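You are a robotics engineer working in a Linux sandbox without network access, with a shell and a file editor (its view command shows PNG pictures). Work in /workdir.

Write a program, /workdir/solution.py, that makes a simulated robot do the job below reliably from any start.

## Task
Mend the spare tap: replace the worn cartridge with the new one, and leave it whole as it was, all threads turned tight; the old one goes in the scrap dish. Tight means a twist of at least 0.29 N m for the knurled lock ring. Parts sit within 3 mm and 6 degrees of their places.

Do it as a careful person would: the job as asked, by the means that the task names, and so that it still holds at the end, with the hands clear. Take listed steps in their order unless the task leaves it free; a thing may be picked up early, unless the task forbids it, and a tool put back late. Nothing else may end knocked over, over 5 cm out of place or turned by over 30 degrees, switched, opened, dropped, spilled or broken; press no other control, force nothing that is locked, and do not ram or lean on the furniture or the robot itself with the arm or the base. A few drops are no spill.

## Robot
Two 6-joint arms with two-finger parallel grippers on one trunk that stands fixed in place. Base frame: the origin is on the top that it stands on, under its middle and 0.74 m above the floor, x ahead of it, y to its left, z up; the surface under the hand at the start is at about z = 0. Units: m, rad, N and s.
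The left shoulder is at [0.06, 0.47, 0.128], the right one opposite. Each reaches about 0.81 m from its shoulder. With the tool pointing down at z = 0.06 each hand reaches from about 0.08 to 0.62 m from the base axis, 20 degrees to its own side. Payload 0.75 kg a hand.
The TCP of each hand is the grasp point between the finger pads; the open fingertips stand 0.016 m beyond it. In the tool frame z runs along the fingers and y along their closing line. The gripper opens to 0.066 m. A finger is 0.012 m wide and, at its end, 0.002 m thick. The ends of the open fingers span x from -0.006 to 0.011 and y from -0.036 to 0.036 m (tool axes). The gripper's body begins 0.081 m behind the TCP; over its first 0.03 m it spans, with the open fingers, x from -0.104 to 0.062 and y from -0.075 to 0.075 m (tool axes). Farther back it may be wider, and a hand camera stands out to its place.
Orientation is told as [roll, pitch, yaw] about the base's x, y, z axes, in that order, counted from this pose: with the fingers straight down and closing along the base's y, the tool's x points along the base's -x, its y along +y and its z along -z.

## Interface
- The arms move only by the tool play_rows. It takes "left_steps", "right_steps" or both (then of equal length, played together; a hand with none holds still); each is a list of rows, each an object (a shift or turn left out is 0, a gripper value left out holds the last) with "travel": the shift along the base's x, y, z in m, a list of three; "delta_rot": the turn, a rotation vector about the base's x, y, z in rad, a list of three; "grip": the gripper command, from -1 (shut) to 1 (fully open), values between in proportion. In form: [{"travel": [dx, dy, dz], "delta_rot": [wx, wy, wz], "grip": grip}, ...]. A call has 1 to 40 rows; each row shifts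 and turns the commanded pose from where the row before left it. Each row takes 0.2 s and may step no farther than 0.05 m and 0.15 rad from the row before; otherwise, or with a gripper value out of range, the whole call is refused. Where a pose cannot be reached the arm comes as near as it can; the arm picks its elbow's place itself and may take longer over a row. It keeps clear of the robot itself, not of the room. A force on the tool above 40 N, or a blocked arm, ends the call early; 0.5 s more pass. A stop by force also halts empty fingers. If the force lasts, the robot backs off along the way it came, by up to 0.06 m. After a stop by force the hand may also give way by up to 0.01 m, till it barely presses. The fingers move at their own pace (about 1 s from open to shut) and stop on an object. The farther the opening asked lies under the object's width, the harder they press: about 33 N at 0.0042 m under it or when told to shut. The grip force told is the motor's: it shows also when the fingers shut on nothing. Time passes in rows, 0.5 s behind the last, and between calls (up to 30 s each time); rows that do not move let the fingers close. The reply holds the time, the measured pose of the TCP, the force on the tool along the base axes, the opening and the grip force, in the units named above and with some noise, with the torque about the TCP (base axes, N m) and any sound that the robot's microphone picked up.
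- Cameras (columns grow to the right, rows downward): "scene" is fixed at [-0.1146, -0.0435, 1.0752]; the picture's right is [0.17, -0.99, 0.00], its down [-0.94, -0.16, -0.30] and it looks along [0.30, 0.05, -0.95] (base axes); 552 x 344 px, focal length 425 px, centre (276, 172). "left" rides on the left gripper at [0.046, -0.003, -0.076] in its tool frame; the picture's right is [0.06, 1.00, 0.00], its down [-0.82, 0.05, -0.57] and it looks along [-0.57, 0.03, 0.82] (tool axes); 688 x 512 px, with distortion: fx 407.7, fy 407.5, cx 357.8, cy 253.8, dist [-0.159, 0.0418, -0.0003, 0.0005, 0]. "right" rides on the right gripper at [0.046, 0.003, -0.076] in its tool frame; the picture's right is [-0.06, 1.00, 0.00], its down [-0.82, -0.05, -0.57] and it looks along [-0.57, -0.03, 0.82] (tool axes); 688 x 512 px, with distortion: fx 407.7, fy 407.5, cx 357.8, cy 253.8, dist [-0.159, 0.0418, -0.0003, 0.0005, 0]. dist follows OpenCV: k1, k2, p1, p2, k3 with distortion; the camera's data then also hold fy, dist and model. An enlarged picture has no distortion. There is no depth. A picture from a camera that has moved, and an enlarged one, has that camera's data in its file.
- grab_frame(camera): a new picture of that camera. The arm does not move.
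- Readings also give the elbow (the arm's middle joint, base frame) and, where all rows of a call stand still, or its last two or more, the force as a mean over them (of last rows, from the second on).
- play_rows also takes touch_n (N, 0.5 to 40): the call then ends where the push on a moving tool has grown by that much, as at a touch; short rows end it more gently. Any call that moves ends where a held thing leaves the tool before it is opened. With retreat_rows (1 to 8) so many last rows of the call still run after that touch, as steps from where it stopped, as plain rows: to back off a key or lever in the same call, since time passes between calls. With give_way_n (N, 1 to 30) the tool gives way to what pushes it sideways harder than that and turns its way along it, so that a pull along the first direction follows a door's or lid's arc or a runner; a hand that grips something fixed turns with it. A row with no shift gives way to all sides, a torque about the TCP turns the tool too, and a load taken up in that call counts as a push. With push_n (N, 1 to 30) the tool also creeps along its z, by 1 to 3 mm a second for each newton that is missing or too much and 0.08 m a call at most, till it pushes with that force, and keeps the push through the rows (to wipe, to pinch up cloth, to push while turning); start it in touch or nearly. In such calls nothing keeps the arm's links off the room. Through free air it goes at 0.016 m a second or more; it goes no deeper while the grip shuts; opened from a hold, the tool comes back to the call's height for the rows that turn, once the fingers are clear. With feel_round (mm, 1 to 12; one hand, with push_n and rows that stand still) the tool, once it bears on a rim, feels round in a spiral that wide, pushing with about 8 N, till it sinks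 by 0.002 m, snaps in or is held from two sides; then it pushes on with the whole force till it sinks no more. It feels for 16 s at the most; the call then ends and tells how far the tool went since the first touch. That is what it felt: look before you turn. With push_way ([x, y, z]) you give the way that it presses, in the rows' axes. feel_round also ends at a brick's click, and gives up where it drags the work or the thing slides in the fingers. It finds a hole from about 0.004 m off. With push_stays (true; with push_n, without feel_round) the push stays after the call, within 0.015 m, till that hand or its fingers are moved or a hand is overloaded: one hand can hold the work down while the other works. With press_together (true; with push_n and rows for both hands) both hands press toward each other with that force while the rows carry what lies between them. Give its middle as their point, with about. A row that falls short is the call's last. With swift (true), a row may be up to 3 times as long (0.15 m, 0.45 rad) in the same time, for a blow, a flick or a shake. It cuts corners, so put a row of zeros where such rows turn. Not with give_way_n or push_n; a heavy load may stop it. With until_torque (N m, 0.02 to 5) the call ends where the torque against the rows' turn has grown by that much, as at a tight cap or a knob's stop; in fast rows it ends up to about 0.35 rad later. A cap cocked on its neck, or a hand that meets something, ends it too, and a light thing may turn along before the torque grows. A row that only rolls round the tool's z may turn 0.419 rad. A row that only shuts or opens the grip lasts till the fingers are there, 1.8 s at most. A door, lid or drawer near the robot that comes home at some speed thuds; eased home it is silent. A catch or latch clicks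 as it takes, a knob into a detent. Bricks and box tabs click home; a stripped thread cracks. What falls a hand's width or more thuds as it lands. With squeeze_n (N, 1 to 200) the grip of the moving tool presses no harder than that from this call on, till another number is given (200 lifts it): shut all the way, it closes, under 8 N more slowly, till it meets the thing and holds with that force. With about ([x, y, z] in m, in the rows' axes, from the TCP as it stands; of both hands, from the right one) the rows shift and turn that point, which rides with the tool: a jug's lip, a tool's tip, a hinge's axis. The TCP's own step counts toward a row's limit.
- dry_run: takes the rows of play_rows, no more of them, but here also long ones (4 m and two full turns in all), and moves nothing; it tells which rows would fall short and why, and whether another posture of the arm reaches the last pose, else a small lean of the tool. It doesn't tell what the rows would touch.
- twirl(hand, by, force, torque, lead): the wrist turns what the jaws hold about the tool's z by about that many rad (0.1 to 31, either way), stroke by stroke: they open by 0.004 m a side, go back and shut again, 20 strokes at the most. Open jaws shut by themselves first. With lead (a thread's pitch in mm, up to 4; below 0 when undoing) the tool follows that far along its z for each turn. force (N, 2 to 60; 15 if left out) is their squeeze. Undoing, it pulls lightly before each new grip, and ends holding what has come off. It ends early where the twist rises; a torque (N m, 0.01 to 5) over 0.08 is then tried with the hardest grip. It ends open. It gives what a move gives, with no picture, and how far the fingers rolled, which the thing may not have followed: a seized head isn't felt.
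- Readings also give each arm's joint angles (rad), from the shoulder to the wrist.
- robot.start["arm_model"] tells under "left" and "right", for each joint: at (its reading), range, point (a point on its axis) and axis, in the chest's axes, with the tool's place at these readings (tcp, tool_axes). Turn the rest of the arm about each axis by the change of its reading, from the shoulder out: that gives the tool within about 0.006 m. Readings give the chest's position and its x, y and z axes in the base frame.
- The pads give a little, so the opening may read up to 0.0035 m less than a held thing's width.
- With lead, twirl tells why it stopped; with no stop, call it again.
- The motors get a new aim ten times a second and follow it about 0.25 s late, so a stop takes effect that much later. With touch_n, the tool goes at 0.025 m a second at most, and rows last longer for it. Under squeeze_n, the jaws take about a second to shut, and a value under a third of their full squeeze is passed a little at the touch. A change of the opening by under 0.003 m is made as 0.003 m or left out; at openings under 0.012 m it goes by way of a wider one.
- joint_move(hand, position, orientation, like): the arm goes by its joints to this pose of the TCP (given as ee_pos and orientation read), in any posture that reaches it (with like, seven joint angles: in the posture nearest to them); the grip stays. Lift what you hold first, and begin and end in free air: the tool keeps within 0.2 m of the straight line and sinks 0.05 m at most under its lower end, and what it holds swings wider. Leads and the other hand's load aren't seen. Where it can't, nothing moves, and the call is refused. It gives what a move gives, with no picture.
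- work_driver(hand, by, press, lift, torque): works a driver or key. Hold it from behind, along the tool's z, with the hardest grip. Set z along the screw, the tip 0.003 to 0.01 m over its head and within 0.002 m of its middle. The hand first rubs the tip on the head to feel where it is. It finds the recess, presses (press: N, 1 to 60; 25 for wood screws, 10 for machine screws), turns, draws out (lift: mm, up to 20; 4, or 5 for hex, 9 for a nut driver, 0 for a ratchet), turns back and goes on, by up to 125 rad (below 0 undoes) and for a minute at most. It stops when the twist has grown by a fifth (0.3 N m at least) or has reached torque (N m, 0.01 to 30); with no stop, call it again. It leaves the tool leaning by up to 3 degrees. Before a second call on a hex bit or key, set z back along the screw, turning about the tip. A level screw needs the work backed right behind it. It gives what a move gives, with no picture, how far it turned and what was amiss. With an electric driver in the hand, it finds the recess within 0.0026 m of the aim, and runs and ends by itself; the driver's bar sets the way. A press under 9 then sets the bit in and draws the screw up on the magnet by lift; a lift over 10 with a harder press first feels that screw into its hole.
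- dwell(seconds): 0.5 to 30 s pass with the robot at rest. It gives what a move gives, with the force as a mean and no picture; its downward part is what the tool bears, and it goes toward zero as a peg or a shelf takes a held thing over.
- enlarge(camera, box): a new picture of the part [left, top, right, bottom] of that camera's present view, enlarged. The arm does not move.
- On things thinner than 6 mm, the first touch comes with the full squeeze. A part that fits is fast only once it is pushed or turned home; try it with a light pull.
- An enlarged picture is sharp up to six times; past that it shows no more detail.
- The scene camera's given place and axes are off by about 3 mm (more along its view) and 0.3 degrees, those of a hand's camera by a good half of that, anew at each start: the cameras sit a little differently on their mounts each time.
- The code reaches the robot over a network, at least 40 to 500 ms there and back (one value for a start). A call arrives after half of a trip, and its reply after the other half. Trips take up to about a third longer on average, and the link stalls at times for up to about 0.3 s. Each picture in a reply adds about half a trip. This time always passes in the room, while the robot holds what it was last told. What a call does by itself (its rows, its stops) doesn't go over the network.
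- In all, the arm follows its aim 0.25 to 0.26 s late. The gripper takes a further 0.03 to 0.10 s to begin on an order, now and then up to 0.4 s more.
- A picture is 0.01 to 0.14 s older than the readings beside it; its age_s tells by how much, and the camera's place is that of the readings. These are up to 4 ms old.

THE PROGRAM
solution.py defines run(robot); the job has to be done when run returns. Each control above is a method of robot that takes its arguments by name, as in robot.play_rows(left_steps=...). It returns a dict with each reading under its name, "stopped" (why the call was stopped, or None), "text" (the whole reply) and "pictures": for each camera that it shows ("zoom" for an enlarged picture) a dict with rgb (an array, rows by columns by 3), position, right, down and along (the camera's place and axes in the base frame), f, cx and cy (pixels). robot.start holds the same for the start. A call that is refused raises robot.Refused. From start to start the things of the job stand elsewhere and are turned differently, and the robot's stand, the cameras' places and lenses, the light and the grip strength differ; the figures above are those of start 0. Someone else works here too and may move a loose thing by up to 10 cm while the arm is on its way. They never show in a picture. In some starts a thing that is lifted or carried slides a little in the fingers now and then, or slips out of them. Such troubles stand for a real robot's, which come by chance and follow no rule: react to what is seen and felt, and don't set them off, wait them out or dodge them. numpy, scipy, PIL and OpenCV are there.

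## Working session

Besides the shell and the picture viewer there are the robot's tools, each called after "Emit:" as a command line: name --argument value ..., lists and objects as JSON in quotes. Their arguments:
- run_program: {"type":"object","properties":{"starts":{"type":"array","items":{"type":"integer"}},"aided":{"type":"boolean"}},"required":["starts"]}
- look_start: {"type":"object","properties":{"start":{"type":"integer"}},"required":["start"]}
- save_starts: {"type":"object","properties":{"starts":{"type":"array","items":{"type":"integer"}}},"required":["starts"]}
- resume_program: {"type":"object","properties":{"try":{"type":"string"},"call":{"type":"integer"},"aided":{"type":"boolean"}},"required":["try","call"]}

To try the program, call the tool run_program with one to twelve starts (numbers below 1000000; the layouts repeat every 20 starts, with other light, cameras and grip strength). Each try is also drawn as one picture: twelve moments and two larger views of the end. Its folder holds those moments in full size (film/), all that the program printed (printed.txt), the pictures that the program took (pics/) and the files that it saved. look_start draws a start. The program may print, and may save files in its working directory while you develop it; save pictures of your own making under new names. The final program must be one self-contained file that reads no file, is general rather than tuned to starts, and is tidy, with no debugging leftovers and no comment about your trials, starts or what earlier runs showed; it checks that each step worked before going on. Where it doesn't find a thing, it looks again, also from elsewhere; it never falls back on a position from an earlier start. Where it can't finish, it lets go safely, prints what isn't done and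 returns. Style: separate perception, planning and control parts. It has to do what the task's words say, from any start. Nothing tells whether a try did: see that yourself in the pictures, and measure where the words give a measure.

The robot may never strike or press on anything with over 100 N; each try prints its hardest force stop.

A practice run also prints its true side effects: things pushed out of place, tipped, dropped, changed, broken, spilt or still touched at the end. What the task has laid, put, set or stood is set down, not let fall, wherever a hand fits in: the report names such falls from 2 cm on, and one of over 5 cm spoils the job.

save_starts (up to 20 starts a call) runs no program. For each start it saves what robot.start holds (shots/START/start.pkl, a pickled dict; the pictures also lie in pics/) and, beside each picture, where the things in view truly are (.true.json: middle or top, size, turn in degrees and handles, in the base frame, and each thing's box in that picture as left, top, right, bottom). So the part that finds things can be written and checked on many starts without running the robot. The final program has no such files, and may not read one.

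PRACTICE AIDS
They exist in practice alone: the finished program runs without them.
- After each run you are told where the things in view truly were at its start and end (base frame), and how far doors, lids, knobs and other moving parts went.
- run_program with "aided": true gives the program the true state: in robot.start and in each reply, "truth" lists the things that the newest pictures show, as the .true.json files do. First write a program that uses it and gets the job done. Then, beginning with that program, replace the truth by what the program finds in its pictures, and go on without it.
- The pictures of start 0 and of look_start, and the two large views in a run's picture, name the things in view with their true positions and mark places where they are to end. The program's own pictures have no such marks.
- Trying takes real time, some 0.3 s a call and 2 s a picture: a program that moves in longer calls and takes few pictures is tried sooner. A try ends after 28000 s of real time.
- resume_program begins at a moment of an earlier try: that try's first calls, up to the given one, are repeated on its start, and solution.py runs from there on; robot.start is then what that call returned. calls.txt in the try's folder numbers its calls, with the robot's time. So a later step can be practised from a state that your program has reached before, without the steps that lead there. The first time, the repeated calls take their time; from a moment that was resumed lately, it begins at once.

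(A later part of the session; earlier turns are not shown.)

```bash
cd /workdir && cat src/22_shape.py src/23_parts.py
```

```text
# =============================================================================
# Perception: the parts
# =============================================================================

class Solid:
    """A cylinder or a cut-off cone between two points, with one radius or two; all are given in mm."""

    def __init__(self, start, end, *radii):
        self.ends, self.radii = mm(start, end), mm(radii[0], radii[-1])
        self.length = np.linalg.norm(self.ends[1] - self.ends[0])
        self.axis = unit(self.ends[1] - self.ends[0])

    def split(self, vectors):
        """The vectors' lengths along the axis, and their parts across it."""
        along = vectors @ self.axis
        return along, vectors - np.multiply.outer(along, self.axis)

    def hides(self, points, eye, margin):
        (height, out), (rise, way) = self.split(points - self.ends[0]), self.split(eye - points + 1e-9)
        enter, leave = np.sort((np.array([[-margin], [self.length + margin]]) - height) / rise, axis=0).clip(0, 1)
        closest = np.clip(-(out * way).sum(1) / (way * way).sum(1), enter, leave)
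        return (leave > enter) & (np.linalg.norm(out + closest[:, None] * way, axis=1) < self.radii.min() + margin)

    def flanks(self, eye):
        """The two lines along which its side turns away from eye."""
        height, out = self.split(eye - self.ends[0])
        cosine = (self.radii[0] + (self.radii[1] - self.radii[0]) * height / self.length) / np.linalg.norm(out)
        normals = [turn(side * np.arccos(cosine) * self.axis) @ unit(out) for side in (1, -1) if abs(cosine) < 1]
        return [Edges.line(*self.ends + np.outer(self.radii, n), n, int(self.length * 400) + 1) for n in normals]

    def points(self, step):
        """Points that fill it, about step apart."""
        def shares(length):
            return np.linspace(0, 1, int(length / step) + 2)

        spoke = unit(np.cross(self.axis, (1.0, 0.01, 0.0)))
        spokes = [turn(2 * np.pi * share * self.axis) @ spoke for share in shares(2 * np.pi * self.radii.max())]
        disc = np.multiply.outer(shares(self.radii.max()), spokes).reshape(-1, 3)
        return np.vstack([self.ends[0] + share * self.length * self.axis + np.interp(share, (0, 1), self.radii) * disc
                          for share in shares(self.length)])


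class Shape:
    """A thing's look in its own frame: z is its axis, the origin lies at its foot.

    Its solids hide what lies behind them. rims are circles (radius, height) and lines
    pairs of points that show as edges; low_rims show only from the side or from below,
    and bulk is more points to keep clear of. dots are coloured spots, paint is a colour
    with points that have it, and lugs are more such points that tell the part from itself
    turned crosswise. period is the turn after which it looks the same, 0 for a round part.
    rests are the ways in which it lies still: its direction that then points down, and the
    lean from which it settles so.
    """

    def __init__(self, solids=(), rims=(), lines=(), low_rims=(), bulk=(), dots=None, paint=None, lugs=None,
                 period=0.0, rests=(((0, 0, -1), 0),)):
        self.solids, self.dots, self.paint, self.lugs, self.period = solids, dots or {}, paint, lugs, period
        self.downs, self.leeways = unit(np.array([down for down, _ in rests])), np.radians([lean for _, lean in rests])
        rims, self.low_rims = ([Edges.circle(radius, height, int(radius * 2400) + 12) for radius, height in circles]
                               for circles in (rims, low_rims))
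        lines = [Edges.line(a, b, np.cross(b - a, (0.1, 0.2, 1)), int(np.linalg.norm(b - a) * 400) + 2)
                 for a, b in lines]
        self.edges = Edges.join(rims + lines) if rims or lines else None
        self.points = np.vstack([*(solid.points(3 * MM) for solid in solids), *(line.points for line in lines), *bulk])
        self.corners = self.points[ConvexHull(self.points, qhull_options="Qt").vertices]
        self.middle = (self.points.min(0) + self.points.max(0)) * UP / 2

    def hides(self, points, pose, eye, margin=-0.3 * MM):
        """Which points lie in or behind the solids, grown by margin, when the shape is at pose."""
        back, blocked = pose.inverse(), np.zeros(len(points), bool)
        for solid in self.solids:
            blocked |= solid.hides(back.apply(points), back.apply(eye), margin)
        return blocked

    def edges_from(self, pose, eye):
        """The edges that face eye when the shape is at pose."""
        eye = pose.inverse().apply(eye)
        if unit(eye)[2] > 0.55:
            return self.edges[~self.hides(self.edges.points, ORIGIN, eye)]
        flanks = Edges.join([self.edges[:0]] + [flank for solid in self.solids for flank in solid.flanks(eye)])
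        edges = Edges.join([flanks[~self.hides(2 * flanks.points - eye, ORIGIN, eye)], *self.low_rims, self.edges])
        edges = edges[~self.hides(edges.points, ORIGIN, eye)]
        sights = edges.points - eye
        sights *= np.linalg.norm(eye) / np.linalg.norm(sights, axis=1, keepdims=True)
        return edges[~np.tril(cdist(sights, sights) < 1.3 * MM, -1).any(1)]

    def dots_from(self, picture, pose, others):
        """The dots, if they show."""
        top = pose.apply([2 * self.middle])
        if self.dots and unit(picture.pose.p - top) @ pose.R[:, 2] > 0.25 and picture.shows(picture.project(top)):
            return {} if covered(top, picture.pose.p, others) else self.dots
        return {}

    def seen(self, picture, pose, others):
        """The edges that show when the part is at pose among other (shape, pose) pairs."""
        edges = self.edges_from(pose, picture.pose.p)
        points = pose.apply(edges.points)
        return edges[picture.shows(picture.project(points)) & ~covered(points, picture.pose.p, others)]

    def has_colour(self, picture, places, axes):
        """The share of the paint's points that have its colour, for each of many places."""
        if self.paint is None:
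            return np.ones(len(places))
        colour, points = self.paint
        pixels = picture.project(points @ axes.T + places[:, None])
        shown = picture.shows(pixels)
        return ((sample(picture.colour(colour), pixels) > 1) & shown).sum(1) / np.maximum(shown.sum(1), 1)

    def lugs_shown(self, picture, pose):
        """How many more of the lugs' points in sight have the paint's colour than not."""
        points = pose.apply(self.lugs)
        pixels = picture.project(points)
        in_sight = picture.shows(pixels) & ~self.hides(points, pose, picture.pose.p, 0.0)
        return np.sign(sample(picture.colour(self.paint[0]), pixels) - 1) @ in_sight

    def nearest_rest(self, downs):
        """For each of its directions that might point down, the nearest rest and the angle to that."""
        if self.period < 2 * np.pi:
            downs = np.stack([np.hypot(downs[:, 0], downs[:, 1]), 0 * downs[:, 1], downs[:, 2]], 1)
        angles = np.arccos(np.clip(downs @ self.downs.T, -1, 1))
        return angles.argmin(1), angles.min(1)

    def on_ground(self, axes):
        """Its pose with these axes when it touches the level 0 with its middle over the origin."""
        return Pose(np.r_[-(axes @ self.middle)[:2], -(self.corners @ axes[2]).min()], axes)


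def covered(points, eye, things, margin=-0.3 * MM):
    """Which points lie in or behind any of the things (shape, pose)."""
    blocked = np.zeros(len(points), bool)
    for shape, pose in things:
        blocked |= shape.hides(points, pose, eye, margin)
    return blocked


@dataclass
class Sighting:
    """Where a part was seen, how much of what should show of it was found, and how many full views that makes."""
    pose: Pose = None
    share: float = 0.0
    views: float = 0.0

    def merit(self, views):
        return self.share * min(self.views / views, 1.0)


DOT_WORTH = 6     # as evidence of a part, each coordinate of a dot counts for so many points of its edges
DOT_WEIGHT = 60   # and for so many in finding its pose, since edges on chrome may be mere reflections


def match_shape(picture, shape, pose, others, reach):
    """A shape's points that are found in a picture, their pixels and normals, which of them are dots,
    and the worth of all that should have been found."""
    edges = shape.seen(picture, pose, others)
    found, pixels, normals = edges.placed(pose).match(picture, picture.rgb, reach, 10)
    points, expected = edges.points[found], len(edges)
    for colour, spot in shape.dots_from(picture, pose, others).items():
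        expected += 2 * DOT_WORTH
        if (dot := picture.dot_near(colour, pose.apply(spot), 2 * reach)) is not None:
            points, pixels = np.vstack([points, spot, spot]), np.vstack([pixels, dot, dot])
            normals = np.vstack([normals, np.eye(2)])
    return points, pixels, normals, np.arange(len(points)) >= found.sum(), expected


def refine_shape(pictures, shape, pose, freedoms, others, reaches=(10, 6, 3, 2, 2)):
    """Moves a shape by its freedoms (twists, each one standard deviation long) till it fits the pictures."""
    x = np.zeros(len(freedoms))
    for reach in reaches:
        matches = [match_shape(picture, shape, pose.moved(x @ freedoms), others, reach) for picture in pictures]
        dots, expected = np.concatenate([match[-2] for match in matches]), sum(match[-1] for match in matches)
        if expected < 15:
            return Sighting(pose)

        def residual(step):
            place = pose.moved(step @ freedoms)
            return np.concatenate([((picture.project(place.apply(points)) - pixels) * normals).sum(1)
                                   for picture, (points, pixels, normals, *_) in zip(pictures, matches)])

        x, _ = robust_fit(residual, x, np.eye(len(x)), reach / 3, np.where(dots, DOT_WEIGHT, 1))
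    place = pose.moved(x @ freedoms)
    coloured = max(shape.has_colour(picture, place.p[None], place.R)[0] for picture in pictures) > 0.3
    views = sum(match[-1] / len(shape.edges_from(place, picture.pose.p)) for picture, match in zip(pictures, matches))
    return Sighting(place, coloured * np.where(dots, DOT_WORTH, 1) @ (abs(residual(x)) < 1.0) / expected, views)


def score_places(picture, shape, places, axes, blur):
    """How well the shape's edges follow those of the picture, for each of many nearby places."""
    middle = Pose(places.mean(0), axes)
    edges = shape.edges_from(middle, picture.pose.p)[::2]
    pixels = picture.project(edges.points @ axes.T + places[:, None])
    edges = edges.placed(middle)
    x, y = picture.normals(edges.points, edges.tangents, edges.outward)[1].T
    grain, shown = sample(picture.grain(blur), pixels), picture.shows(pixels)
    scores = ((grain[..., 0] * (x * x - y * y) + grain[..., 1] * 2 * x * y) * shown).sum(1)
    scores /= np.maximum(shown.sum(1), 0.75 * len(edges))
    for colour, spot in shape.dots_from(picture, middle, []).items():
        misses = np.linalg.norm(picture.project(axes @ spot + places)[:, None] - picture.dots(colour), axis=2)
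        scores += 0.3 * np.exp(-0.5 * (misses.min(1, initial=1e3) / (3 * blur)) ** 2)
    return scores


def likely_poses(picture, shape, guesses, step):
    """The few poses that suit a picture best, from guesses: pairs of axes and of places about step apart."""
    ranked, each = [], np.clip(20 // len(guesses), 1, 4)
    for axes, places in guesses:
        places = places[picture.shows(picture.project(places), -60, masked=False)]
        places = places[shape.has_colour(picture, places, axes) > 0.25]
        if len(places):
            blur = 0.5 * step * picture.focal[0] / np.linalg.norm(places.mean(0) - picture.pose.p)
            scores = score_places(picture, shape, places, axes, int(np.clip(round(blur), 1, 8)))
            ranked += [(scores[i], Pose(places[i], axes)) for i in np.argsort(-scores)[:each]]
    return [pose for _, pose in sorted(ranked, key=lambda entry: -entry[0])[:8]]


def best_fit(pictures, shape, poses, freedoms, others, views=0.5):
    """The best sighting that any of the poses leads to, where so many full views of the part are asked for."""
    fits = [refine_shape(pictures, shape, pose, freedoms, others) for pose in poses]
    best = max(fits, key=lambda fit: fit.merit(views), default=Sighting())
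    if shape.lugs is not None and best.share and best.pose.tilt < 45 * DEG:
        crosswise = best.pose @ upright((0, 0, 0), np.pi / 2)
        if sum(shape.lugs_shown(picture, crosswise) - shape.lugs_shown(picture, best.pose) for picture in pictures) > 0:
            return refine_shape(pictures, shape, crosswise, freedoms, others, (6, 3, 2, 2))
    return best


def lying_poses(picture, shape, down, around, reach, others):
    """Likely poses of a part that lies with its direction down on the ground, within reach of a place."""
    tiles = [around * [1, 1, 0] + tile + lattice(48 * MM, 4 * MM) for tile in lattice(reach, 100 * MM)]
    for tile in tiles:
        tile[:, 2] = ground_under(tile)
    tiles = [tile[~covered(tile + shape.middle, picture.pose.p, others) & (surroundings(tile) == 0)] for tile in tiles]
    lying = shape.on_ground(Rotation.align_vectors([-UP], [down])[0].as_matrix())
    turns = spins(shape.period if abs(down[2]) == 1 else 2 * np.pi, 12 * DEG)
    guesses = [(spin @ lying.R, tile + spin @ lying.p) for spin in turns for tile in tiles]
    return likely_poses(picture, shape, guesses, 4 * MM)


def threaded_poses(picture, shape, foot):
    """Likely poses of a part that is caught on an upright pin, anywhere from foot to 45 mm above it."""
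    level = foot + shape.middle + lattice(6 * MM, 3 * MM)
    middles = np.vstack([level + mm(0, 0, rise) for rise in range(0, 46, 4)])
    leans = [turn(lean) for lean in lattice(24 * DEG, 12 * DEG) if np.linalg.norm(lean) < 28 * DEG]
    guesses = [(lean @ spin, middles - lean @ shape.middle) for lean in leans for spin in spins(shape.period, 12 * DEG)]
    return likely_poses(picture, shape, guesses, 3 * MM)


STANDING = np.diag([3 * MM, 3 * MM, 0.3 * MM, 0.3 * DEG, 0.3 * DEG, 5 * DEG])
LOOSE = np.diag([3 * MM, 3 * MM, 2 * MM, 4 * DEG, 4 * DEG, 5 * DEG])
PROPPED = [swing(-tilt * DEG).apply(-UP) for tilt in (20, 58, 74)]    # what points down when a part leans on something
HANGING = np.diag([0.3 * MM, 0.5 * MM, 2 * MM, 0.5 * DEG, 2 * DEG, 2 * DEG])    # in the tool's axes, about the pads


def find_near(picture, shape, guess, others):
    """The sighting of a part that lies within a few millimetres of guess."""
    turns = np.arange(-10, 11, 5) * DEG if shape.period else [0.0]
    guesses = [(guess.turned(angle).R, guess.p + lattice(6 * MM, 1.5 * MM)) for angle in turns]
    return best_fit([picture], shape, likely_poses(picture, shape, guesses, 1.5 * MM), STANDING, others)


def find_standing(picture, shape, around, reach, others):
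    """The sighting of a part that stands on its foot within reach of a place."""
    poses = lying_poses(picture, shape, -UP, around, reach, others)
    return best_fit([picture], shape, poses, STANDING * [1, 1, 5, 1, 1, 2], others)


def find_fallen(pictures, shape, poses, seat, others):
    """The sighting of a part that may lie or lean in any way; adds the newest picture's likely poses to poses."""
    picture = pictures[-1]
    for down in (*shape.downs, *(PROPPED if len(pictures) > 2 else ())):
        poses += lying_poses(picture, shape, down, picture.pose.apply(150 * MM * UP), 200 * MM, others)
    poses += threaded_poses(picture, shape, seat)
    return best_fit(pictures, shape, poses, LOOSE, others, 1.7)


def find_held(picture, shape, tool, hold, others):
    """The sighting of a part that was taken at hold in the tool's frame and may have slid since."""
    pads = tool @ upright(PINCH * UP)
    freedoms = HANGING @ np.kron(np.eye(2), tool.R.T)
    freedoms[:, :3] += np.cross(freedoms[:, 3:], (tool @ hold).p - pads.p)
    best = refine_shape([picture], shape, tool @ hold, freedoms, others, (8, 5, 3, 2, 2))
    if best.share < 0.7:
        slides = mm(*itertools.product((-1, 0, 1), [0], range(-3, 13))) @ tool.R.T
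        swung = [pads @ swing(angle * DEG) @ hold.shifted(-PINCH * UP) for angle in range(-45, 46, 3)]
        poses = likely_poses(picture, shape, [(pose.R, pose.p + slides) for pose in swung], 2 * MM)
        slid = best_fit([picture], shape, poses, freedoms, others)
        if slid.share > best.share + 0.1:
            return slid
    return best


def lathe(*outline):
    """The solids of a turned body, from points (radius, height) of its outline in mm."""
    return [Solid((0, 0, low), (0, 0, high), r, s) for (r, low), (s, high) in zip(outline, outline[1:]) if high > low]


def ring_of(radius, height):
    return Edges.circle(radius * MM, height * MM, 8).points


def square(half, height, gap=0.0):
    """The four sides of a level square, each short of the corners by gap."""
    return [mm((half, gap - half, height), (half, half - gap, height)) @ spin.T for spin in spins(2 * np.pi, np.pi / 2)]


def cartridge_shape(**colours):
    lug = mm((17.6, -3, 29), (20.4, -3, 29), (20.4, 3, 29), (17.6, 3, 29))
    lugs = [lug[i:i + 2] @ turn(side * np.pi / 2 * UP).T for i in range(3) for side in (1, -1)]
    return Shape(lathe((17.5, 0), (17.5, 34.2), (10.6, 34.2), (10.6, 54.4), (5, 54.4), (5, 74.7)),
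                 mm((17.5, 34.2), (10.6, 54.4), (17.5, 0), (10.7, 35)),
                 square(5, 74.7) + [mm((x, y, 55), (x, y, 74.7)) for x in (-5, 5) for y in (-5, 5)] + lugs,
                 period=np.pi, rests=((FOOT, 12), (SIDE, 15)), **colours)


FOOT, SIDE, HEAD = (0, 0, -1), (1, 0, 0), (0, 0, 1)
HANDLE_SHAPE = Shape(lathe((22, 0), (22, 10), (20.5, 19.5), (18.3, 23.3))
                     + [Solid((-21, y, 17.5), (-88.5, y, 28.3), 4.2, 3.3) for y in (-6.3, 0, 6.3)],
                     rims=mm((18.85, 23.2)), low_rims=mm((21.3, 0)),
                     lines=[*mm(((-22, -7.5, 21.6), (-86, -7.5, 31.6)), ((-22, 7.5, 21.6), (-86, 7.5, 31.6)),
                                ((-88.2, -8, 31.6), (-88.2, 8, 31.6))), *square(5.2, 0)],
                     dots={"red": mm(-6.2, 4, 24.8), "blue": mm(-6.2, -4, 24.8)}, period=2 * np.pi,
                     rests=((FOOT, 38), ((-0.13, 0.95, 0.29), 16), ((-0.13, -0.95, 0.29), 16), (HEAD, 30)))
DOME_SHAPE = Shape(lathe((29.6, 0), (29.6, 37.1), (27, 40)), mm((27, 40), (9, 40), (29.6, 37.1)),
                   low_rims=mm((29.6, 0), (26, 0)), paint=("grey", ring_of(18, 30)),
                   rests=((FOOT, 30), (SIDE, 18), (HEAD, 25)))
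LOCK_SHAPE = Shape(lathe((26, 0), (26, 19.5), (24.85, 21)), mm((24.85, 21), (11.2, 21), (26, -0.3)),
                   low_rims=mm((23.8, 0)), paint=("yellow", ring_of(22, 12)), rests=((FOOT, 40), (SIDE, 8), (HEAD, 35)))
LIMIT_SHAPE = Shape(lathe((16, 0), (16, 9)), mm((15.85, 9), (11.8, 9), (16.1, 0.2)), low_rims=mm((11.8, 0)),
                    paint=("red", ring_of(13.8, 6)), rests=((FOOT, 45), (SIDE, 1)))
WASHER_SHAPE = Shape(lathe((18.5, 0), (18.5, 5)), mm((18.5, 5), (11.8, 5), (18.6, 0)), low_rims=mm((11.8, 0)),
                     paint=("grey", ring_of(15, 4)), rests=((FOOT, 45),))
WORN_SHAPE = cartridge_shape(paint=("olive", ring_of(14, 30)))
NEW_SHAPE = cartridge_shape(paint=("blue", ring_of(14, 30)),
                            lugs=mm(*itertools.product((-2, 0, 2), (-19.7, -19, 19, 19.7), [28.5])))
DISH_SHAPE = Shape([Solid((0, 0, 0), (0, 0, 3), 40)], lines=square(47.6, 25, 10) + square(45.5, 24.4, 10),
                   bulk=square(47, 25, 5) + square(44.5, 25),
                   paint=("yellow", np.vstack([ring_of(30, 4), *square(43, 15, 20)])), period=np.pi / 2)
TAP_SHAPE = Shape(lathe((31, 16), (31, 108.5), (23, 108.5), (23, 119.5))
                  + [Solid((13, -95, 66), (13, 95, 66), 22), Solid((0, 0, 38), (-38, -168, 38), 13)]
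                  + [Solid((13, y, 66), (56, y, 66), 21) for y in (-75, 75)]
                  + [Solid((56, y, 66), (64, y, 66), 30) for y in (-75, 75)])
WALL_SHAPE = Shape([Solid((67.3, -109.5, 106), (67.3, 109.5, 106), 2.7)])
PEG_SHAPE = Shape([Solid((0, 0, 9), (0, 0, 28), 9), Solid((0, -18, 13), (0, 18, 13), 4.5)])
PEGS = mm((45, 215, 0), (45, 285, 0))
```

```bash
cd /workdir && cat src/30_calib.py src/35_plan.py
```

```text
# =============================================================================
# Perception: where the hands truly are
# =============================================================================

class Calibration:
    """Where a tool truly is in the bench frame, from its joint readings.

    A Kalman filter over joint offsets, joint flex, the bench's place, the tool's
    offset and the stand's place on the board; each picture of the bench updates it.
    """
    FLEX, BENCH, TOOL, STAND = slice(6, 9), slice(9, 15), slice(15, 18), slice(18, 21)
    SPREAD = np.r_[[0.035] * 6, [0.03] * 3, [0.008] * 3, [0.006] * 3, [0.001] * 3, 0.002, 0.002, 0.01]
    WANDER = np.r_[[0.006] * 3, [0.012] * 3]    # of the bench's place, per metre of travel
    JITTER = np.r_[[0.0003] * 3, [0.001] * 3]
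    CREEP = np.array([0.0004, 0.0004, 0.001])

    def __init__(self, chain, bench):
        self.chain, self.to_bench = chain, bench.inverse()
        self.state = np.zeros(len(self.SPREAD))
        self.covariance = np.diag(self.SPREAD ** 2)
        self.seen_from = None

    @property
    def stand(self):
        return stand_pose(self.state[self.STAND])

    def true_pose(self, q, state=None):
        state = self.state if state is None else state
        upper, fore = levers(q)
        shoulder, elbow, wrist = state[self.FLEX] * [upper + fore - 0.4, fore - 0.25, upper - 0.1]
        pose = self.to_bench @ self.chain.forward(q + state[:6] + [0, shoulder, elbow, 0, wrist, 0])[0]
        return pose.shifted(pose.R @ state[self.TOOL]).moved(state[self.BENCH])

    def joints_for(self, goal, q):
        """The joint readings near q at which the tool truly is at goal, or None.

        Where the first joint would swing too far, the tool leans a little instead.
        """
        weights = np.array([1, 1, 1, 0.005, 0.005, 0.005])
        for _ in range(40):
            error = self.true_pose(q).twist_to(goal)
            jacobian = np.kron(np.eye(2), self.to_bench.R) @ self.chain.forward(q)[1]
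            step = np.linalg.solve(jacobian.T @ jacobian + 1e-7 * np.eye(6), jacobian.T @ error)
            room = SWING_LIMIT - 0.002 - q[0]
            if step[0] > room:
                rest = weights * (error - room * jacobian[:, 0])
                step = np.r_[room, np.linalg.lstsq(weights[:, None] * jacobian[:, 1:], rest, rcond=None)[0]]
            q = q + step / max(1.0, abs(step).max() / 0.3)
            if abs(step).max() < 1e-4:
                inside = (q > self.chain.limits[:, 0] + 0.03) & (q < self.chain.limits[:, 1] - 0.03)
                return q if inside.all() and np.linalg.norm(error[3:]) < 0.3 else None
        return None

    def expect(self, q, mount, doubt):
        """The camera's expected pose, the Jacobian of a camera fit by the state, and the state's covariance."""
        camera = self.true_pose(q) @ mount
        steps = np.eye(len(self.state))
        jacobian = np.array([camera.twist_to(self.true_pose(q, self.state + 1e-5 * s) @ mount) for s in steps]).T / 1e-5
        way = 0.0 if self.seen_from is None else np.linalg.norm(camera.p - self.seen_from)
        covariance = self.covariance.copy()
        covariance[self.BENCH, self.BENCH] += np.diag((self.WANDER * min(way, 0.15)) ** 2 + (doubt * self.JITTER) ** 2)
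        covariance[self.STAND, self.STAND] += np.diag((doubt * self.CREEP) ** 2)
        return camera, np.vstack([jacobian, steps[self.STAND]]), covariance

    def update(self, picture, q, mount, things):
        """Fits the picture to the bench and learns from it; tells whether it fitted.

        A picture that does not fit is tried again on the notion that board or stand were pushed.
        """
        for doubt, least in ((1, 0.55), (20, 0.65)):
            camera, jacobian, covariance = self.expect(q, mount, doubt)
            spread = jacobian @ covariance @ jacobian.T
            fit = fit_camera(picture.at(camera), self.state[self.STAND], spread, things)
            if fit.inliers >= 25 and fit.share >= least:
                break
        else:
            return False
        gain = covariance @ jacobian.T @ np.linalg.inv(spread)
        after = np.linalg.inv(np.linalg.inv(spread) + fit.information)
        self.covariance = covariance - gain @ (spread - after) @ gain.T
        self.state = self.state + gain @ fit.change
        left = (self.true_pose(q) @ mount).twist_to(camera.moved(fit.change[:6]))
        self.state[self.BENCH] += np.linalg.solve(jacobian[:6, self.BENCH], left)
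        self.seen_from = camera.p
        return True


# =============================================================================
# Planning
# =============================================================================

def across(height, width, step=15 * DEG, first=0.0):
    """Pinches across a part's axis: the pads' frame on the part, and what the gripper reads there."""
    return [(Pose(height * UP, spin @ turn(first * UP) @ FINGERS_DOWN), width) for spin in spins(2 * np.pi, step)]


@dataclass(frozen=True, eq=False)
class Part:
    """A thing of the job and how it is handled."""
    name: str
    shape: Shape
    seat: float = 0.0       # the height of its foot in the tap
    entry: float = 0.0      # the height of its foot at which it may first catch on the tap
    hold: float = 0.0       # how far over its foot the TCP takes it
    width: float = 0.0      # what the gripper reads on it
    opening: float = 0.0    # with which the fingers come down over it
    facing: float = 0.0     # the tool's yaw against its own
    facet: float = 15 * DEG    # the turn from one such grip to the next
    squeeze: float = 200    # N; a hard grip on the thrust ring would pinch the cartridge too
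    pinches: tuple = ()     # where else it can be taken when it has fallen

    def __repr__(self):
        return self.name


LEVER = Pose(mm(-38, 0, 20.2), turn((0, 9 * DEG, 0)) @ FINGERS_DOWN)
LEVER_PINCHES = [(LEVER @ Pose(np.zeros(3), turn((quarter * np.pi / 2, 0, 0))), width)
                 for quarter, width in enumerate(mm(19, 6, 19, 6))]
# A fallen cartridge is taken by its neck, or by its barrel, where the pads may also meet the lugs.
CARTRIDGE = dict(facing=np.pi / 2, facet=np.pi / 2, pinches=(*across(*mm(48, 19)), *across(*mm(16, 35.5))))

HANDLE = Part("handle", HANDLE_SHAPE, *mm(152, 170, 22, 43, 66), facing=-20 * DEG,
              pinches=(*across(*mm(7, 43)), *LEVER_PINCHES))
DOME = Part("cover dome", DOME_SHAPE, *mm(109, 139, 36, 56.2, 66), pinches=(*across(*mm(17, 56.2)),))
LIMIT = Part("heat limit ring", LIMIT_SHAPE, *mm(134, 150, 17.5, 30, 48))
LOCK = Part("lock ring", LOCK_SHAPE, *mm(113, 136, 20, 49.5, 66))
WASHER = Part("thrust ring", WASHER_SHAPE, *mm(126, 150, 15.5, 36, 52), squeeze=12)
WORN = Part("worn cartridge", WORN_SHAPE, *mm(91, 126, 74.5, 9, 40), **CARTRIDGE)
NEW = Part("new cartridge", NEW_SHAPE, *mm(91, 126, 74.5, 9, 40), **CARTRIDGE)
DISH = Part("scrap dish", DISH_SHAPE)

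# What covers the cartridge, from the top down, and where each part waits meanwhile.
RESTS = {HANDLE: mm(-15, 165, 9), DOME: mm(-35, 235, 9), LIMIT: mm(45, 215, 18),
         LOCK: mm(-45, 303, 9), WASHER: mm(45, 285, 18)}
SPARE_SPOTS = mm(*itertools.product(range(-80, 56, 27), range(150, 301, 25), [9]))
SNAPS = {DOME: mm(36, 40), HANDLE: mm(14, 23)}    # the opening with which the fingertips press them home, and where

DISH_FLOOR = 4 * MM
THREAD_PITCH, THREAD_LENGTH = 2 * MM, 6 * MM
STROKE_FROM, STROKE = -145 * DEG, 225 * DEG
SLOW_ROLL = 0.1    # rad a row
FREE, SEATED = 0.16, 0.23    # N m as read: a little and well over what the free thread takes
TIGHT = 0.42       # N m as read: 0.29, the wrist's own friction and a margin


def on_tap(place):
    return place.p[2] > 60 * MM and level_distance(place.p, 0) < 35 * MM


def on_peg(place):
    return level_distance(PEGS, place.p).min() < 8 * MM


def stands(place):
    return place.tilt < 5 * DEG


def is_at(part, place, target, loose):
    """Whether a part stands at its target, or up to loose above it."""
    miss = place.p - target.p
    miss[2] -= np.clip(miss[2], 0, loose)
    turned = wrap(place.yaw - target.yaw, part.shape.period) if part.shape.period else 0.0
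    return stands(place) and np.linalg.norm(miss) < 3.5 * MM and abs(turned) < 6 * DEG


def lookouts(hand):
    """Poses from which a hand's camera sees its side of the bench, from the board's end inward, and the rest."""
    spots = [(20, 325, 190), (0, 220, 210), (0, 110, 215), (-50, 170, 200), (-30, 270, 170), (110, 400, 170)]
    return [tool_pose(mm(x, hand.sign * y, z), hand.facing) for x, y, z in spots]


def box_points(ranges, step):
    ticks = [np.linspace(low, high, int((high - low) / step) + 2) for low, high in ranges]
    return np.stack(np.meshgrid(*ticks), -1).reshape(-1, 3)


def finger_cuts(depths):
    return np.stack([np.interp(depths, FINGER_CUTS[:, 0], column) for column in FINGER_CUTS.T[1:]], -1)


@functools.cache
def hand_points(opening):
    """Points that fill the hand in the tool's frame, with a margin round its body."""
    depths = np.linspace(FINGER_CUTS[0, 0], FINGER_REACH, 20)
    finger = np.vstack([box_points((cut[:2], cut[2:] + opening / 2, (z, z)), 6 * MM)
                        for z, cut in zip(depths, finger_cuts(depths))])
    return np.vstack([finger, finger * [1, -1, 1], *(box_points(box + mm(-5, 5), 8 * MM) for box in HAND_BOXES)])


# The tool's axes for leans of up to 60 degrees, and how far each of them leans.
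LEAN_ANGLES = np.array([lean for lean in lattice(60 * DEG, 5 * DEG) if np.linalg.norm(lean) < 61 * DEG])
LEANS = np.array([turn(lean) @ FINGERS_DOWN for lean in LEAN_ANGLES])
STAGE = 200    # the cost of each quarter turn that a part still needs; a degree of lean costs about 1
USUAL = 25     # the cost under which a grip is one of those that the job is done with


@functools.cache
def hand_levels(opening):
    """The height of the hand's lowest point over the TCP, for each of the leans."""
    return (hand_points(opening) @ LEANS[:, 2].T).min(0)


@dataclass(frozen=True, eq=False)
class Grip:
    """How a part is held: its pose in the tool's frame, the gripper's reading, and the opening that frees it."""
    part: Part
    hold: Pose
    width: float
    opening: float
    oddness: float = 0.0    # the cost of its being unlike the usual grip
    doubt: float = 2.5 * DEG    # how far the part may sit askew to that, as long as the grip is only planned

    def tool_for(self, place):
        return place @ self.hold.inverse()

    def fits(self):
        """Whether the pads are the first to meet the part."""
        x, y, z = self.hold.apply(self.part.shape.points).T
        low, high, inner, _ = finger_cuts(z).T
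        between = (z < FINGER_REACH + 2 * MM) & (x > low - 2 * MM) & (x < high + 2 * MM)
        return z.min() > -60 * MM and (abs(y) - inner)[between].max() < self.width / 2 + 2.5 * MM

    def ways_down(self):
        """For each lean of the tool, the cost of leaving the part on level ground so, and its fall."""
        shape, ups = self.part.shape, LEANS[:, 2]
        falls = np.maximum((self.hold.apply(shape.corners) @ ups.T).min(0) - hand_levels(self.opening) - MM, 0)
        rests, misses = shape.nearest_rest(-ups @ self.hold.R)
        risks = misses / shape.leeways[rests]
        costs = (STAGE * np.round(1 + shape.downs[rests, 2]) + 40 * risks ** 2 + 3 * falls / MM
                 + ((LEAN_ANGLES / (10 * DEG)) ** 2).sum(1))
        return np.where((misses + self.doubt < shape.leeways[rests]) & (falls < 8 * MM), costs, 9 * STAGE), falls

    def good_ways_down(self, stages):
        """A few unlike ways down for each of the best stages: their cost, the part's axes and its fall."""
        (costs, falls), chosen = self.ways_down(), []
        for i in np.argsort(costs)[:np.sum(costs // STAGE < min(costs.min() // STAGE + stages, 3))]:
            alike = [j for j in chosen if costs[j] // STAGE == costs[i] // STAGE]
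            if len(alike) < 4 and all(np.linalg.norm(LEAN_ANGLES[i] - LEAN_ANGLES[j]) > 9 * DEG for j in alike):
                chosen.append(i)
        return [(costs[i], LEANS[i] @ self.hold.R, falls[i]) for i in chosen]

    def cost(self):
        return self.oddness + self.ways_down()[0].min() if self.fits() else np.inf


@functools.cache
def grips_of(part):
    """Every pinch of a part, with the fingers coming from all round, wide open or narrowly."""
    usual, grips = across(part.hold - PINCH, part.width, part.facet, part.facing), []
    for (index, (pads, width)), pitch in itertools.product(enumerate((*usual, *part.pinches)), range(-180, 180, 10)):
        if index < len(usual) and abs(pitch) <= 30:
            opening, oddness = part.opening, 0.15 * abs(wrap(pads.yaw - part.facing, part.shape.period or 1e-9)) / DEG
        else:
            opening, oddness = min(width + 22 * MM, FULL_OPENING), USUAL
        hold = (pads @ swing(pitch * DEG) @ upright(-PINCH * UP)).inverse()
        grips.append(Grip(part, hold, width, opening, oddness))
        if opening > width + 18 * MM:
            grips.append(Grip(part, hold, width, width + 13 * MM, oddness + 10))
    return grips


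def settled(shape, pose):
    """The pose into which a part that is let go on the board tips."""
    rest = shape.downs[shape.nearest_rest(-pose.R[2:])[0][0]]
    if shape.period < 2 * np.pi:
        rest = turn(np.arctan2(-pose.R[2, 1], -pose.R[2, 0]) * UP) @ rest
    axes = Rotation.align_vectors([-UP], [pose.R @ rest])[0].as_matrix() @ pose.R
    return shape.on_ground(axes).shifted(np.r_[pose.apply(shape.middle)[:2], BOARD_TOP])


class Relief:
    """A map of how high things reach over the bench."""
    CELL, CORNER, SIZE = 2 * MM, mm(-400, -700), np.array([400, 700])

    def __init__(self, heights):
        self.heights = np.float32(heights)

    @classmethod
    @functools.cache
    def bare(cls):
        places = cls.CORNER + cls.CELL * np.moveaxis(np.indices(cls.SIZE), 0, -1)
        return cls(np.maximum(ground_under(places), surroundings(places)))

    def cells(self, points):
        return tuple(np.clip(np.round((points[:, :2] - self.CORNER) / self.CELL), 0, self.SIZE - 1).astype(int).T)

    def grown(self, margin):
        return Relief(cv2.dilate(self.heights, np.ones(2 * [2 * round(margin / self.CELL) + 1])))

    def including(self, things, margin=CELL):
        """The map with the things (shape, pose) on it, each grown sideways by margin."""
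        added = Relief(np.zeros(self.SIZE))
        for shape, pose in things:
            points = pose.apply(shape.points)
            np.maximum.at(added.heights, self.cells(points), np.float32(points[:, 2]))
        return Relief(np.maximum(self.heights, added.grown(margin).heights))

    def depth(self, points):
        """How far the points would have to rise to be clear."""
        return (self.heights[self.cells(points)] - points[:, 2]).max()


class Planner:
    """Chooses grips, places and ways that keep clear of all that is on the bench.

    A part that is lost may lie anywhere or be caught on the tap, so the ways then run higher.
    """
    CLEARANCE, LOWEST_WAY, GRAZE = 9 * MM, 49 * MM, 1.5 * MM
    NUDGE = 100 * MM    # how far someone may have moved a loose thing
    SLIDE = 7 * MM      # how far a part may have slid along the fingers

    def __init__(self, fixtures, places, lost, mishaps):
        self.places, self.mishaps, self.verdicts = places, mishaps, {}
        self.fixed = Relief.bare().including(fixtures)
        loose = [(part.shape, place) for part, place in places.items() if not on_tap(place)]
        loose += [(part.shape, upright((part.seat + 15 * MM) * UP)) for part in lost]
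        heights = self.relief().grown(14 * MM).including(loose, self.NUDGE).heights
        self.airspace = Relief(np.maximum(heights, self.LOWEST_WAY * (2 if lost else 1)) + self.CLEARANCE)

    def relief(self, but=None):
        return self.fixed.including([(part.shape, place) for part, place in self.places.items() if part is not but])

    def lack(self, tool, grip=None):
        """How far a tool's pose lies under the free air, for the hand and what it may hold."""
        body = [hand_points(FULL_OPENING), hand_points(FULL_OPENING / 2), hand_points(0.0)]
        if grip:
            body += [grip.hold.shifted(slide * UP).apply(grip.part.shape.points) for slide in (0, self.SLIDE)]
        return self.airspace.depth(tool.apply(np.vstack(body)))

    def above(self, tool, grip=None):
        return tool.shifted(max(self.lack(tool, grip), 0) * UP)

    def way_out(self, tool):
        """Poses from a tool's pose back along its fingers into the free air."""
        way = [tool]
        while (lack := self.lack(way[-1])) > 0.5 * MM:
            way.append(way[-1].shifted(-min(lack, 15 * MM) * tool.R[:, 2]))
        return way

    def route(self, hand, goal):
        """Waypoints through the free air to goal."""
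        start = hand.pose
        poses = [self.above(hand.between(start, goal, share), hand.grip) for share in np.linspace(0, 1, 25)]
        heights, corners = np.array([pose.p[2] for pose in poses]), [0]
        while (i := corners[-1]) < len(poses) - 1:
            corners.append(max(j for j in range(i + 1, len(poses))
                               if (np.linspace(heights[i], heights[j], j - i + 1) > heights[i:j + 1] - 2 * MM).all()))
        waypoints = [start]
        for pose in (poses[i] for i in corners):
            if min(pose.distance_to(end, 100 * MM) for end in (waypoints[-1], goal)) > 4 * MM:
                waypoints.append(pose)
        return waypoints[1:] + [goal]

    def allows(self, hand, grip, place, relief):
        """Whether the hand can take or leave a part at a place with a grip."""
        tool, body = grip.tool_for(place), hand_points(grip.opening)
        if relief.depth(tool.apply(body)) > self.GRAZE or not hand.can_be_at(tool):
            return False
        way = self.way_out(tool)
        return (all(relief.depth(pose.apply(body)) < self.GRAZE for pose in way)
                and hand.reaches(*self.route(hand, way[-1]), tool, tool.raised_to(way[-1].p[2])))

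    def awkwardness(self, hand, tool):
        """The cost of a tool's pose: for its lean, its yaw, and for things going wrong there again."""
        mishaps = sum(tool.distance_to(mishap, 70 * MM, 0.3) < 30 * MM for mishap in self.mishaps)
        lean, yaw = np.degrees([np.pi - tool.tilt, wrap(tool.yaw - hand.facing)])
        return 0.7 * lean + 0.1 * abs(yaw) + 60 * max(mishaps - 1, 0)

    def grips(self, hand, part, place, dearest=3 * STAGE):
        """The grips with which a part can be taken from a place, first those that bring it nearest to upright."""
        options, relief = [], self.relief(but=part)
        for grip in grips_of(part):
            down = grip.hold.R @ -place.R[2]
            if down[2] > np.cos(55 * DEG) and down @ GAZE > STEEP and grip.cost < dearest:
                options.append((grip.cost + self.awkwardness(hand, grip.tool_for(place)), grip))
        options.sort(key=lambda option: option[0])
        return (grip for cost, grip in options if cost < dearest and self.allows(hand, grip, place, relief))

    def leads_on(self, hand, grip):
        """Whether the hand has room to leave a part in the best way that a grip offers."""
        key = hand, grip.width, *np.round(grip.hold.R[:, 2], 1)
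        if key not in self.verdicts:
            self.verdicts[key] = grip.cost < USUAL or any(self.spare_poses(hand, grip, ORIGIN, stages=1))
        return self.verdicts[key]

    def best_grip(self, hand, part, place):
        """The grip to take a part with, or None."""
        possible = []
        for grip in itertools.islice(self.grips(hand, part, place), 12):
            if self.leads_on(hand, grip):
                return grip
            possible.append(grip)
        return next(iter(possible), None)

    def placing(self, hand, wanted):
        """The pose in which to leave what a hand holds: the wanted one if that can be, else a spare one."""
        grip, relief = hand.grip, self.relief()
        period = grip.part.shape.period
        first = 0.0 if period else hand.facing - grip.tool_for(wanted).yaw
        targets = [wanted.turned(first + angle) for angle in np.arange(0, 2 * np.pi - 1e-6, period or 15 * DEG)]
        loose = [(part.shape, place) for part, place in self.places.items() if not on_tap(place)]
        room = Relief.bare().including(loose, 6 * MM)
        for target in sorted(targets, key=lambda pose: self.awkwardness(hand, grip.tool_for(pose))):
            if (grip.tool_for(target).tilt > 155 * DEG and room.depth(target.apply(grip.part.shape.points)) < self.GRAZE
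                    and self.allows(hand, grip, target, relief)):
                return target
        targets = []
        for stage, target in itertools.islice(self.spare_poses(hand, grip, wanted, stages=3), 50):
            regrips = self.grips(hand, grip.part, settled(grip.part.shape, target), STAGE * stage or USUAL)
            if any(self.leads_on(hand, regrip) for regrip in itertools.islice(regrips, 12)):
                return target
            targets.append(target)
        if not targets:
            raise Failure(f"there is no room to set the {grip.part} down")
        return targets[0]

    def spare_options(self, hand, grip, near, stages):
        """Poses on the board for a part in a grip, the best first, with the quarter turns left and the hand's yaw."""
        shape, here, options = grip.part.shape, hand.pose, []
        waiting = [part for part in RESTS if part is not grip.part and on_tap(self.places.get(part, ORIGIN))]
        kept_free = Relief.bare().including([(part.shape, upright(RESTS[part])) for part in waiting], 15 * MM)
        for (cost, axes, fall), yaw in itertools.product(grip.good_ways_down(stages), range(0, 360, 30)):
            pose = shape.on_ground(turn(yaw * DEG * UP) @ axes).shifted(fall * UP)
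            tool = grip.tool_for(pose)
            effort = cost + 0.3 * self.awkwardness(hand, tool) + 3 * here.angle_to(tool)
            for spot in SPARE_SPOTS * [1, hand.sign, 1]:
                way = np.linalg.norm(spot - near.p) + 0.3 * np.linalg.norm(spot - here.p)
                in_the_way = kept_free.depth(pose.apply(shape.corners) + spot) > self.GRAZE
                options.append((effort + way / (10 * MM) + 20 * in_the_way, cost // STAGE, yaw, pose.shifted(spot)))
        return [option[1:] for option in sorted(options, key=lambda option: option[0])]

    def spare_poses(self, hand, grip, near, stages):
        """Those of the spare options for which there is room, a few for each yaw."""
        shape, relief, found = grip.part.shape, self.relief(but=grip.part), collections.Counter()
        room = relief.grown(10 * MM)
        for stage, yaw, target in self.spare_options(hand, grip, near, stages):
            if (found[stage, yaw] < 3 and room.depth(target.apply(shape.points)) < self.GRAZE
                    and room.depth(settled(shape, target).apply(shape.points)) < self.GRAZE
                    and self.allows(hand, grip, target, relief)):
                found[stage, yaw] += 1
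                yield stage, target
```

```bash
cd /workdir && cat src/40_arm.py src/41_hand.py
```

```text
# =============================================================================
# Control: arms and hands
# =============================================================================

class Link:
    """The calls to the robot, its latest readings and the sounds that it has heard."""

    def __init__(self, robot):
        self.robot = robot
        self.state = dict(robot.start)
        self.sounds = ""
        self.side = None    # of the arm that moved last

    def call(self, name, **arguments):
        try:
            reply = getattr(self.robot, name)(**arguments)
        except self.robot.Refused as refusal:
            raise Setback(f"the robot refuses: {refusal}") from refusal
        self.state.update(reply)
        self.sounds += f" {reply.get('heard') or ''}"
        return reply

    def picture(self, camera):
        return Picture(self.call("grab_frame", camera=camera)["pictures"][camera])


class Arm:
    """Moves one arm along paths of joint readings, making up for sag and friction joint by joint."""

    def __init__(self, link, side):
        self.link, self.side = link, side
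        self.chain = Chain(link.state, side)
        self.aim = self.pose
        self.bias = np.zeros(6)
        self.stopped = self.adrift = False

    def reading(self, name):
        return self.link.state[f"{self.side}_{name}"]

    @property
    def pose(self):
        axes = Rotation.from_euler("xyz", self.reading("orientation")).as_matrix() @ FINGERS_DOWN
        return Pose(np.array(self.reading("ee_pos")), axes)

    @property
    def q(self):
        """The joint angles, sharpened by the finer reading of the tool's place."""
        q = np.array(self.reading("joint angles"))[JOINTS]
        pose, jacobian = self.chain.forward(q)
        weights = np.array([5.0, 5.0, 5.0, 1.0, 1.0, 1.0])
        system = np.vstack([jacobian * weights[:, None], np.eye(6)])
        return q + np.linalg.lstsq(system, np.r_[pose.twist_to(self.pose) * weights, np.zeros(6)], rcond=None)[0]

    @property
    def opening(self):
        return self.reading("gripper_width")

    @property
    def twist(self):
        """The torque on the tool about the upright, counter-clockwise from above."""
        return self.reading("ft_torque")[2]

    def is_easy(self, q):
        """Whether the arm keeps off the room's wall and the robot, and the wrist is not so straight as to whirl."""
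        off_the_wall = self.side == "right" or -levers(q)[0] * np.sin(q[0]) < ELBOW_ROOM
        return off_the_wall and q[2] < FOLD_LIMIT and q[4] > 12 * DEG

    def lead(self, q, way):
        """How far the aim must lie beyond q for joints that move in the given ways (-1 to 1)."""
        upper, fore = levers(q)
        sag = np.array([0, -0.062 * upper - 0.045 * fore, -0.028 * fore, 0, 0, 0])
        friction = np.array([0.002, 0.005 + 0.03 * (upper + fore), 0.0075, 0.003, 0.0043, 0.002])
        return sag + friction * way + self.bias

    def rows_through(self, aims):
        """The rows that send the motors through the given joint aims."""
        rows = []
        for q in aims:
            pose = self.chain.forward(np.r_[min(q[0], SWING_LIMIT), q[1:]])[0]
            twist = self.aim.twist_to(pose)
            stride = 0.049 if q[0] < SWING_LIMIT - 0.007 else 0.013
            parts = int(max(np.linalg.norm(twist[:3]) / stride, np.linalg.norm(twist[3:]) / 0.149)) + 1
            rows += parts * [{"travel": list(twist[:3] / parts), "delta_rot": list(twist[3:] / parts)}]
            self.aim = pose
        return rows

    def grip_rows(self, opening):
        """The rows that take all strain off the arm and then work the fingers."""
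        if opening is None or abs(opening - self.opening) < 2 * MM:
            return []
        q = self.q
        return self.rows_through([q + self.lead(q, 0)]) + [{"grip": 2 * opening / FULL_OPENING - 1}]

    def play(self, rows, **options):
        self.link.side = self.side
        for first in range(0, len(rows), 40):
            reply = self.link.call("play_rows", **{f"{self.side}_steps": rows[first:first + 40]}, **options)
            self.stopped = bool(reply["stopped"]) or "out of reach" in reply["text"]
            if self.stopped:
                self.aim, self.adrift = self.chain.forward(self.q + self.lead(self.q, 0))[0], True
                break

    def jump(self, pose):
        """Goes by the joints through free air to a pose of the robot's frame."""
        angles = Rotation.from_matrix(pose.R @ FINGERS_DOWN).as_euler("xyz")
        self.link.call("joint_move", hand=self.side, position=list(pose.p), orientation=list(angles),
                       like=self.reading("joint angles"))
        self.aim, self.adrift = pose, False

    def regain_aim(self):
        """After a stop the commanded pose is known only roughly; in free air this sets it anew."""
        if self.adrift:
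            q = self.q + self.lead(self.q, 0)
            with contextlib.suppress(Setback):
                self.jump(self.chain.forward(np.r_[min(q[0], SWING_LIMIT), q[1:]])[0])

    def shut(self, squeeze):
        self.play(self.grip_rows(0.0), squeeze_n=squeeze)

    def follow(self, path, opening=None, free=True, push=None, **options):
        """Sets the opening and goes along a path. In free air it learns its bias; push is a force to end with."""
        previous, way, aims = self.q, np.zeros(6), []
        for q in path:
            change = q - previous
            way = np.clip(way * (way * change > 0) + change / 0.002, -1, 1)
            if not aims:
                aims.append(previous + self.lead(previous, way))
            aims.append(q + self.lead(q, way))
            previous = q
        if push is None:
            aims += [aims[-1], previous + self.lead(previous, 0)]
        else:
            torques = self.chain.forward(previous)[1][:3].T @ push
            pressing = previous + self.lead(previous, np.clip(torques / 0.5, -1, 1)) + torques / STIFFNESS
            aims += list(np.linspace(aims[-1], pressing, int(np.linalg.norm(push) / 4) + 2)[1:]) + [pressing]
        self.play(self.grip_rows(opening) + self.rows_through(aims), **options)
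        if free and not self.adrift:
            miss = previous - self.q
            self.bias += np.where(abs(miss) > 0.008, 0.8, 0.4) * miss * abs(way)

    def roll(self, angle, step=0.4, opening=None, **options):
        """Sets the opening and turns the wrist alone, counter-clockwise from above."""
        rows = self.grip_rows(opening)
        count, axis = int(abs(angle) / step) + 1, -self.aim.R[:, 2]
        self.aim = self.aim.moved(np.r_[np.zeros(3), axis * angle])
        self.play(rows + count * [{"delta_rot": list(axis * angle / count)}], **options)


def eased(length, speed, last):
    """The shares of a way at which rows end, so that they shrink from speed to last."""
    shares, done = [], 0.0
    while done < length or not shares:
        done = min(length, done + min(speed, max(0.55 * (length - done), last)))
        shares.append(done / length if length else 1.0)
    return shares


class Hand:
    """An arm with its camera, worked in true poses of the bench frame."""

    def __init__(self, arm, bench):
        self.arm = arm
        self.calibration = Calibration(arm.chain, bench)
        self.sign = 1 if arm.side == "left" else -1
        self.facing = -self.sign * np.pi / 2    # the yaw at which its camera looks at the tap
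        self.mount = None
        self.fitted = False
        self.grip = None    # on the part that it carries

    @property
    def pose(self):
        return self.calibration.true_pose(self.arm.q)

    def unwound(self, pose):
        """A pose's yaw, counted from the middle of the wrist's range."""
        return wrap(pose.yaw + self.sign * 65 * DEG)

    def between(self, start, goal, share):
        turning = self.unwound(goal) - self.unwound(start)
        return start.moved(start.twist_to(goal.turned(-turning)) * share).turned(turning * share)

    def path(self, goals, speed):
        """Joint readings along straight lines through the goals, slowing at each; None if out of reach."""
        start, q, path = self.pose, self.arm.q, []
        for goal in goals:
            turning = self.unwound(goal) - self.unwound(start)
            turning = abs(turning) + start.angle_to(goal.turned(-turning))
            length = max(np.linalg.norm(goal.p - start.p), turning * max(speed / 0.14, 0.08))
            for share in eased(length, speed, 1.2 * MM if goal is goals[-1] else 8 * MM):
                q = self.calibration.joints_for(self.between(start, goal, share), q)
                if q is None:
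                    return None
                path.append(q)
            start = goal
        return path

    def can_be_at(self, pose):
        """Whether a pose is within reach at all; a quick check."""
        q = self.arm.q
        for share in (0.5, 1.0):
            q = None if q is None else self.calibration.joints_for(self.between(self.pose, pose, share), q)
        return q is not None and self.arm.is_easy(q) and self.calibration.true_pose(q).angle_to(pose) < 6 * DEG

    def reaches(self, *goals):
        """Whether the way through the goals can be gone in easy postures."""
        path = self.path(goals, 0.1)
        return path is not None and all(map(self.arm.is_easy, path[len(path) // 8:]))

    def move(self, *goals, speed=35 * MM, **options):
        """Goes through the goals at speed, which is the way of one row."""
        path = self.path(goals, speed)
        if path is None:
            raise Setback(f"the {self.arm.side} arm cannot reach a pose")
        self.arm.follow(path, **options)
        if self.arm.stopped:
            raise Setback(f"the {self.arm.side} hand was stopped on its way")

    def settle(self, goal, within=1.2 * MM):
        """Goes to goal through free air and corrects till the tool is there."""
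        for _ in range(3):
            error = self.pose.twist_to(goal)
            if np.linalg.norm(error[:3] * [1, 1, 0.6]) < within and np.linalg.norm(error[3:]) < 1.5 * DEG:
                return
            self.move(goal, speed=10 * MM)

    def lower(self, goal, wriggles):
        """Goes straight down to goal in short steps, wriggling past what catches; gives the way that is left."""
        give = (self.arm.chain.forward(self.arm.q)[1][2] ** 2 / STIFFNESS).sum()
        step, wriggles = np.clip(12 * give, 5 * MM, 10 * MM), list(wriggles)
        while True:
            height = self.pose.p[2]
            aim = goal.raised_to(max(goal.p[2], height - step))
            self.move(aim, speed=4 * MM, free=False)
            left, stalled = self.pose.p[2] - goal.p[2], self.pose.p[2] > height - 1.5 * MM
            if (aim.p[2] <= goal.p[2] and left < 3 * MM) or (stalled and not wriggles):
                return left
            if stalled:
                aim, size = goal.raised_to(self.pose.p[2] - 3 * MM), wriggles.pop(0)
                shifts = Edges.circle(size, 0, 8).points
                self.move(*(aim.shifted(shift).turned(shift[0] / (30 * MM)) for shift in shifts), aim, free=False)

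    def look(self, things):
        """Takes a picture, brings the calibration up to date, and gives the picture at its true pose."""
        picture = self.arm.link.picture(self.arm.side)
        mount = self.arm.pose.inverse() @ picture.pose
        if self.mount is None and self.arm.opening > FULL_OPENING - 2 * MM:
            self.mount = fit_mount(picture.at(mount), self.arm.opening)
        mount = self.mount or mount
        picture.mask = finger_mask(picture.at(mount), self.arm.opening)
        steep = -self.pose.R[2] @ GAZE > STEEP - 0.05
        self.fitted = steep and self.calibration.update(picture, self.arm.q, mount, things)
        return picture.at(self.pose @ mount)
```

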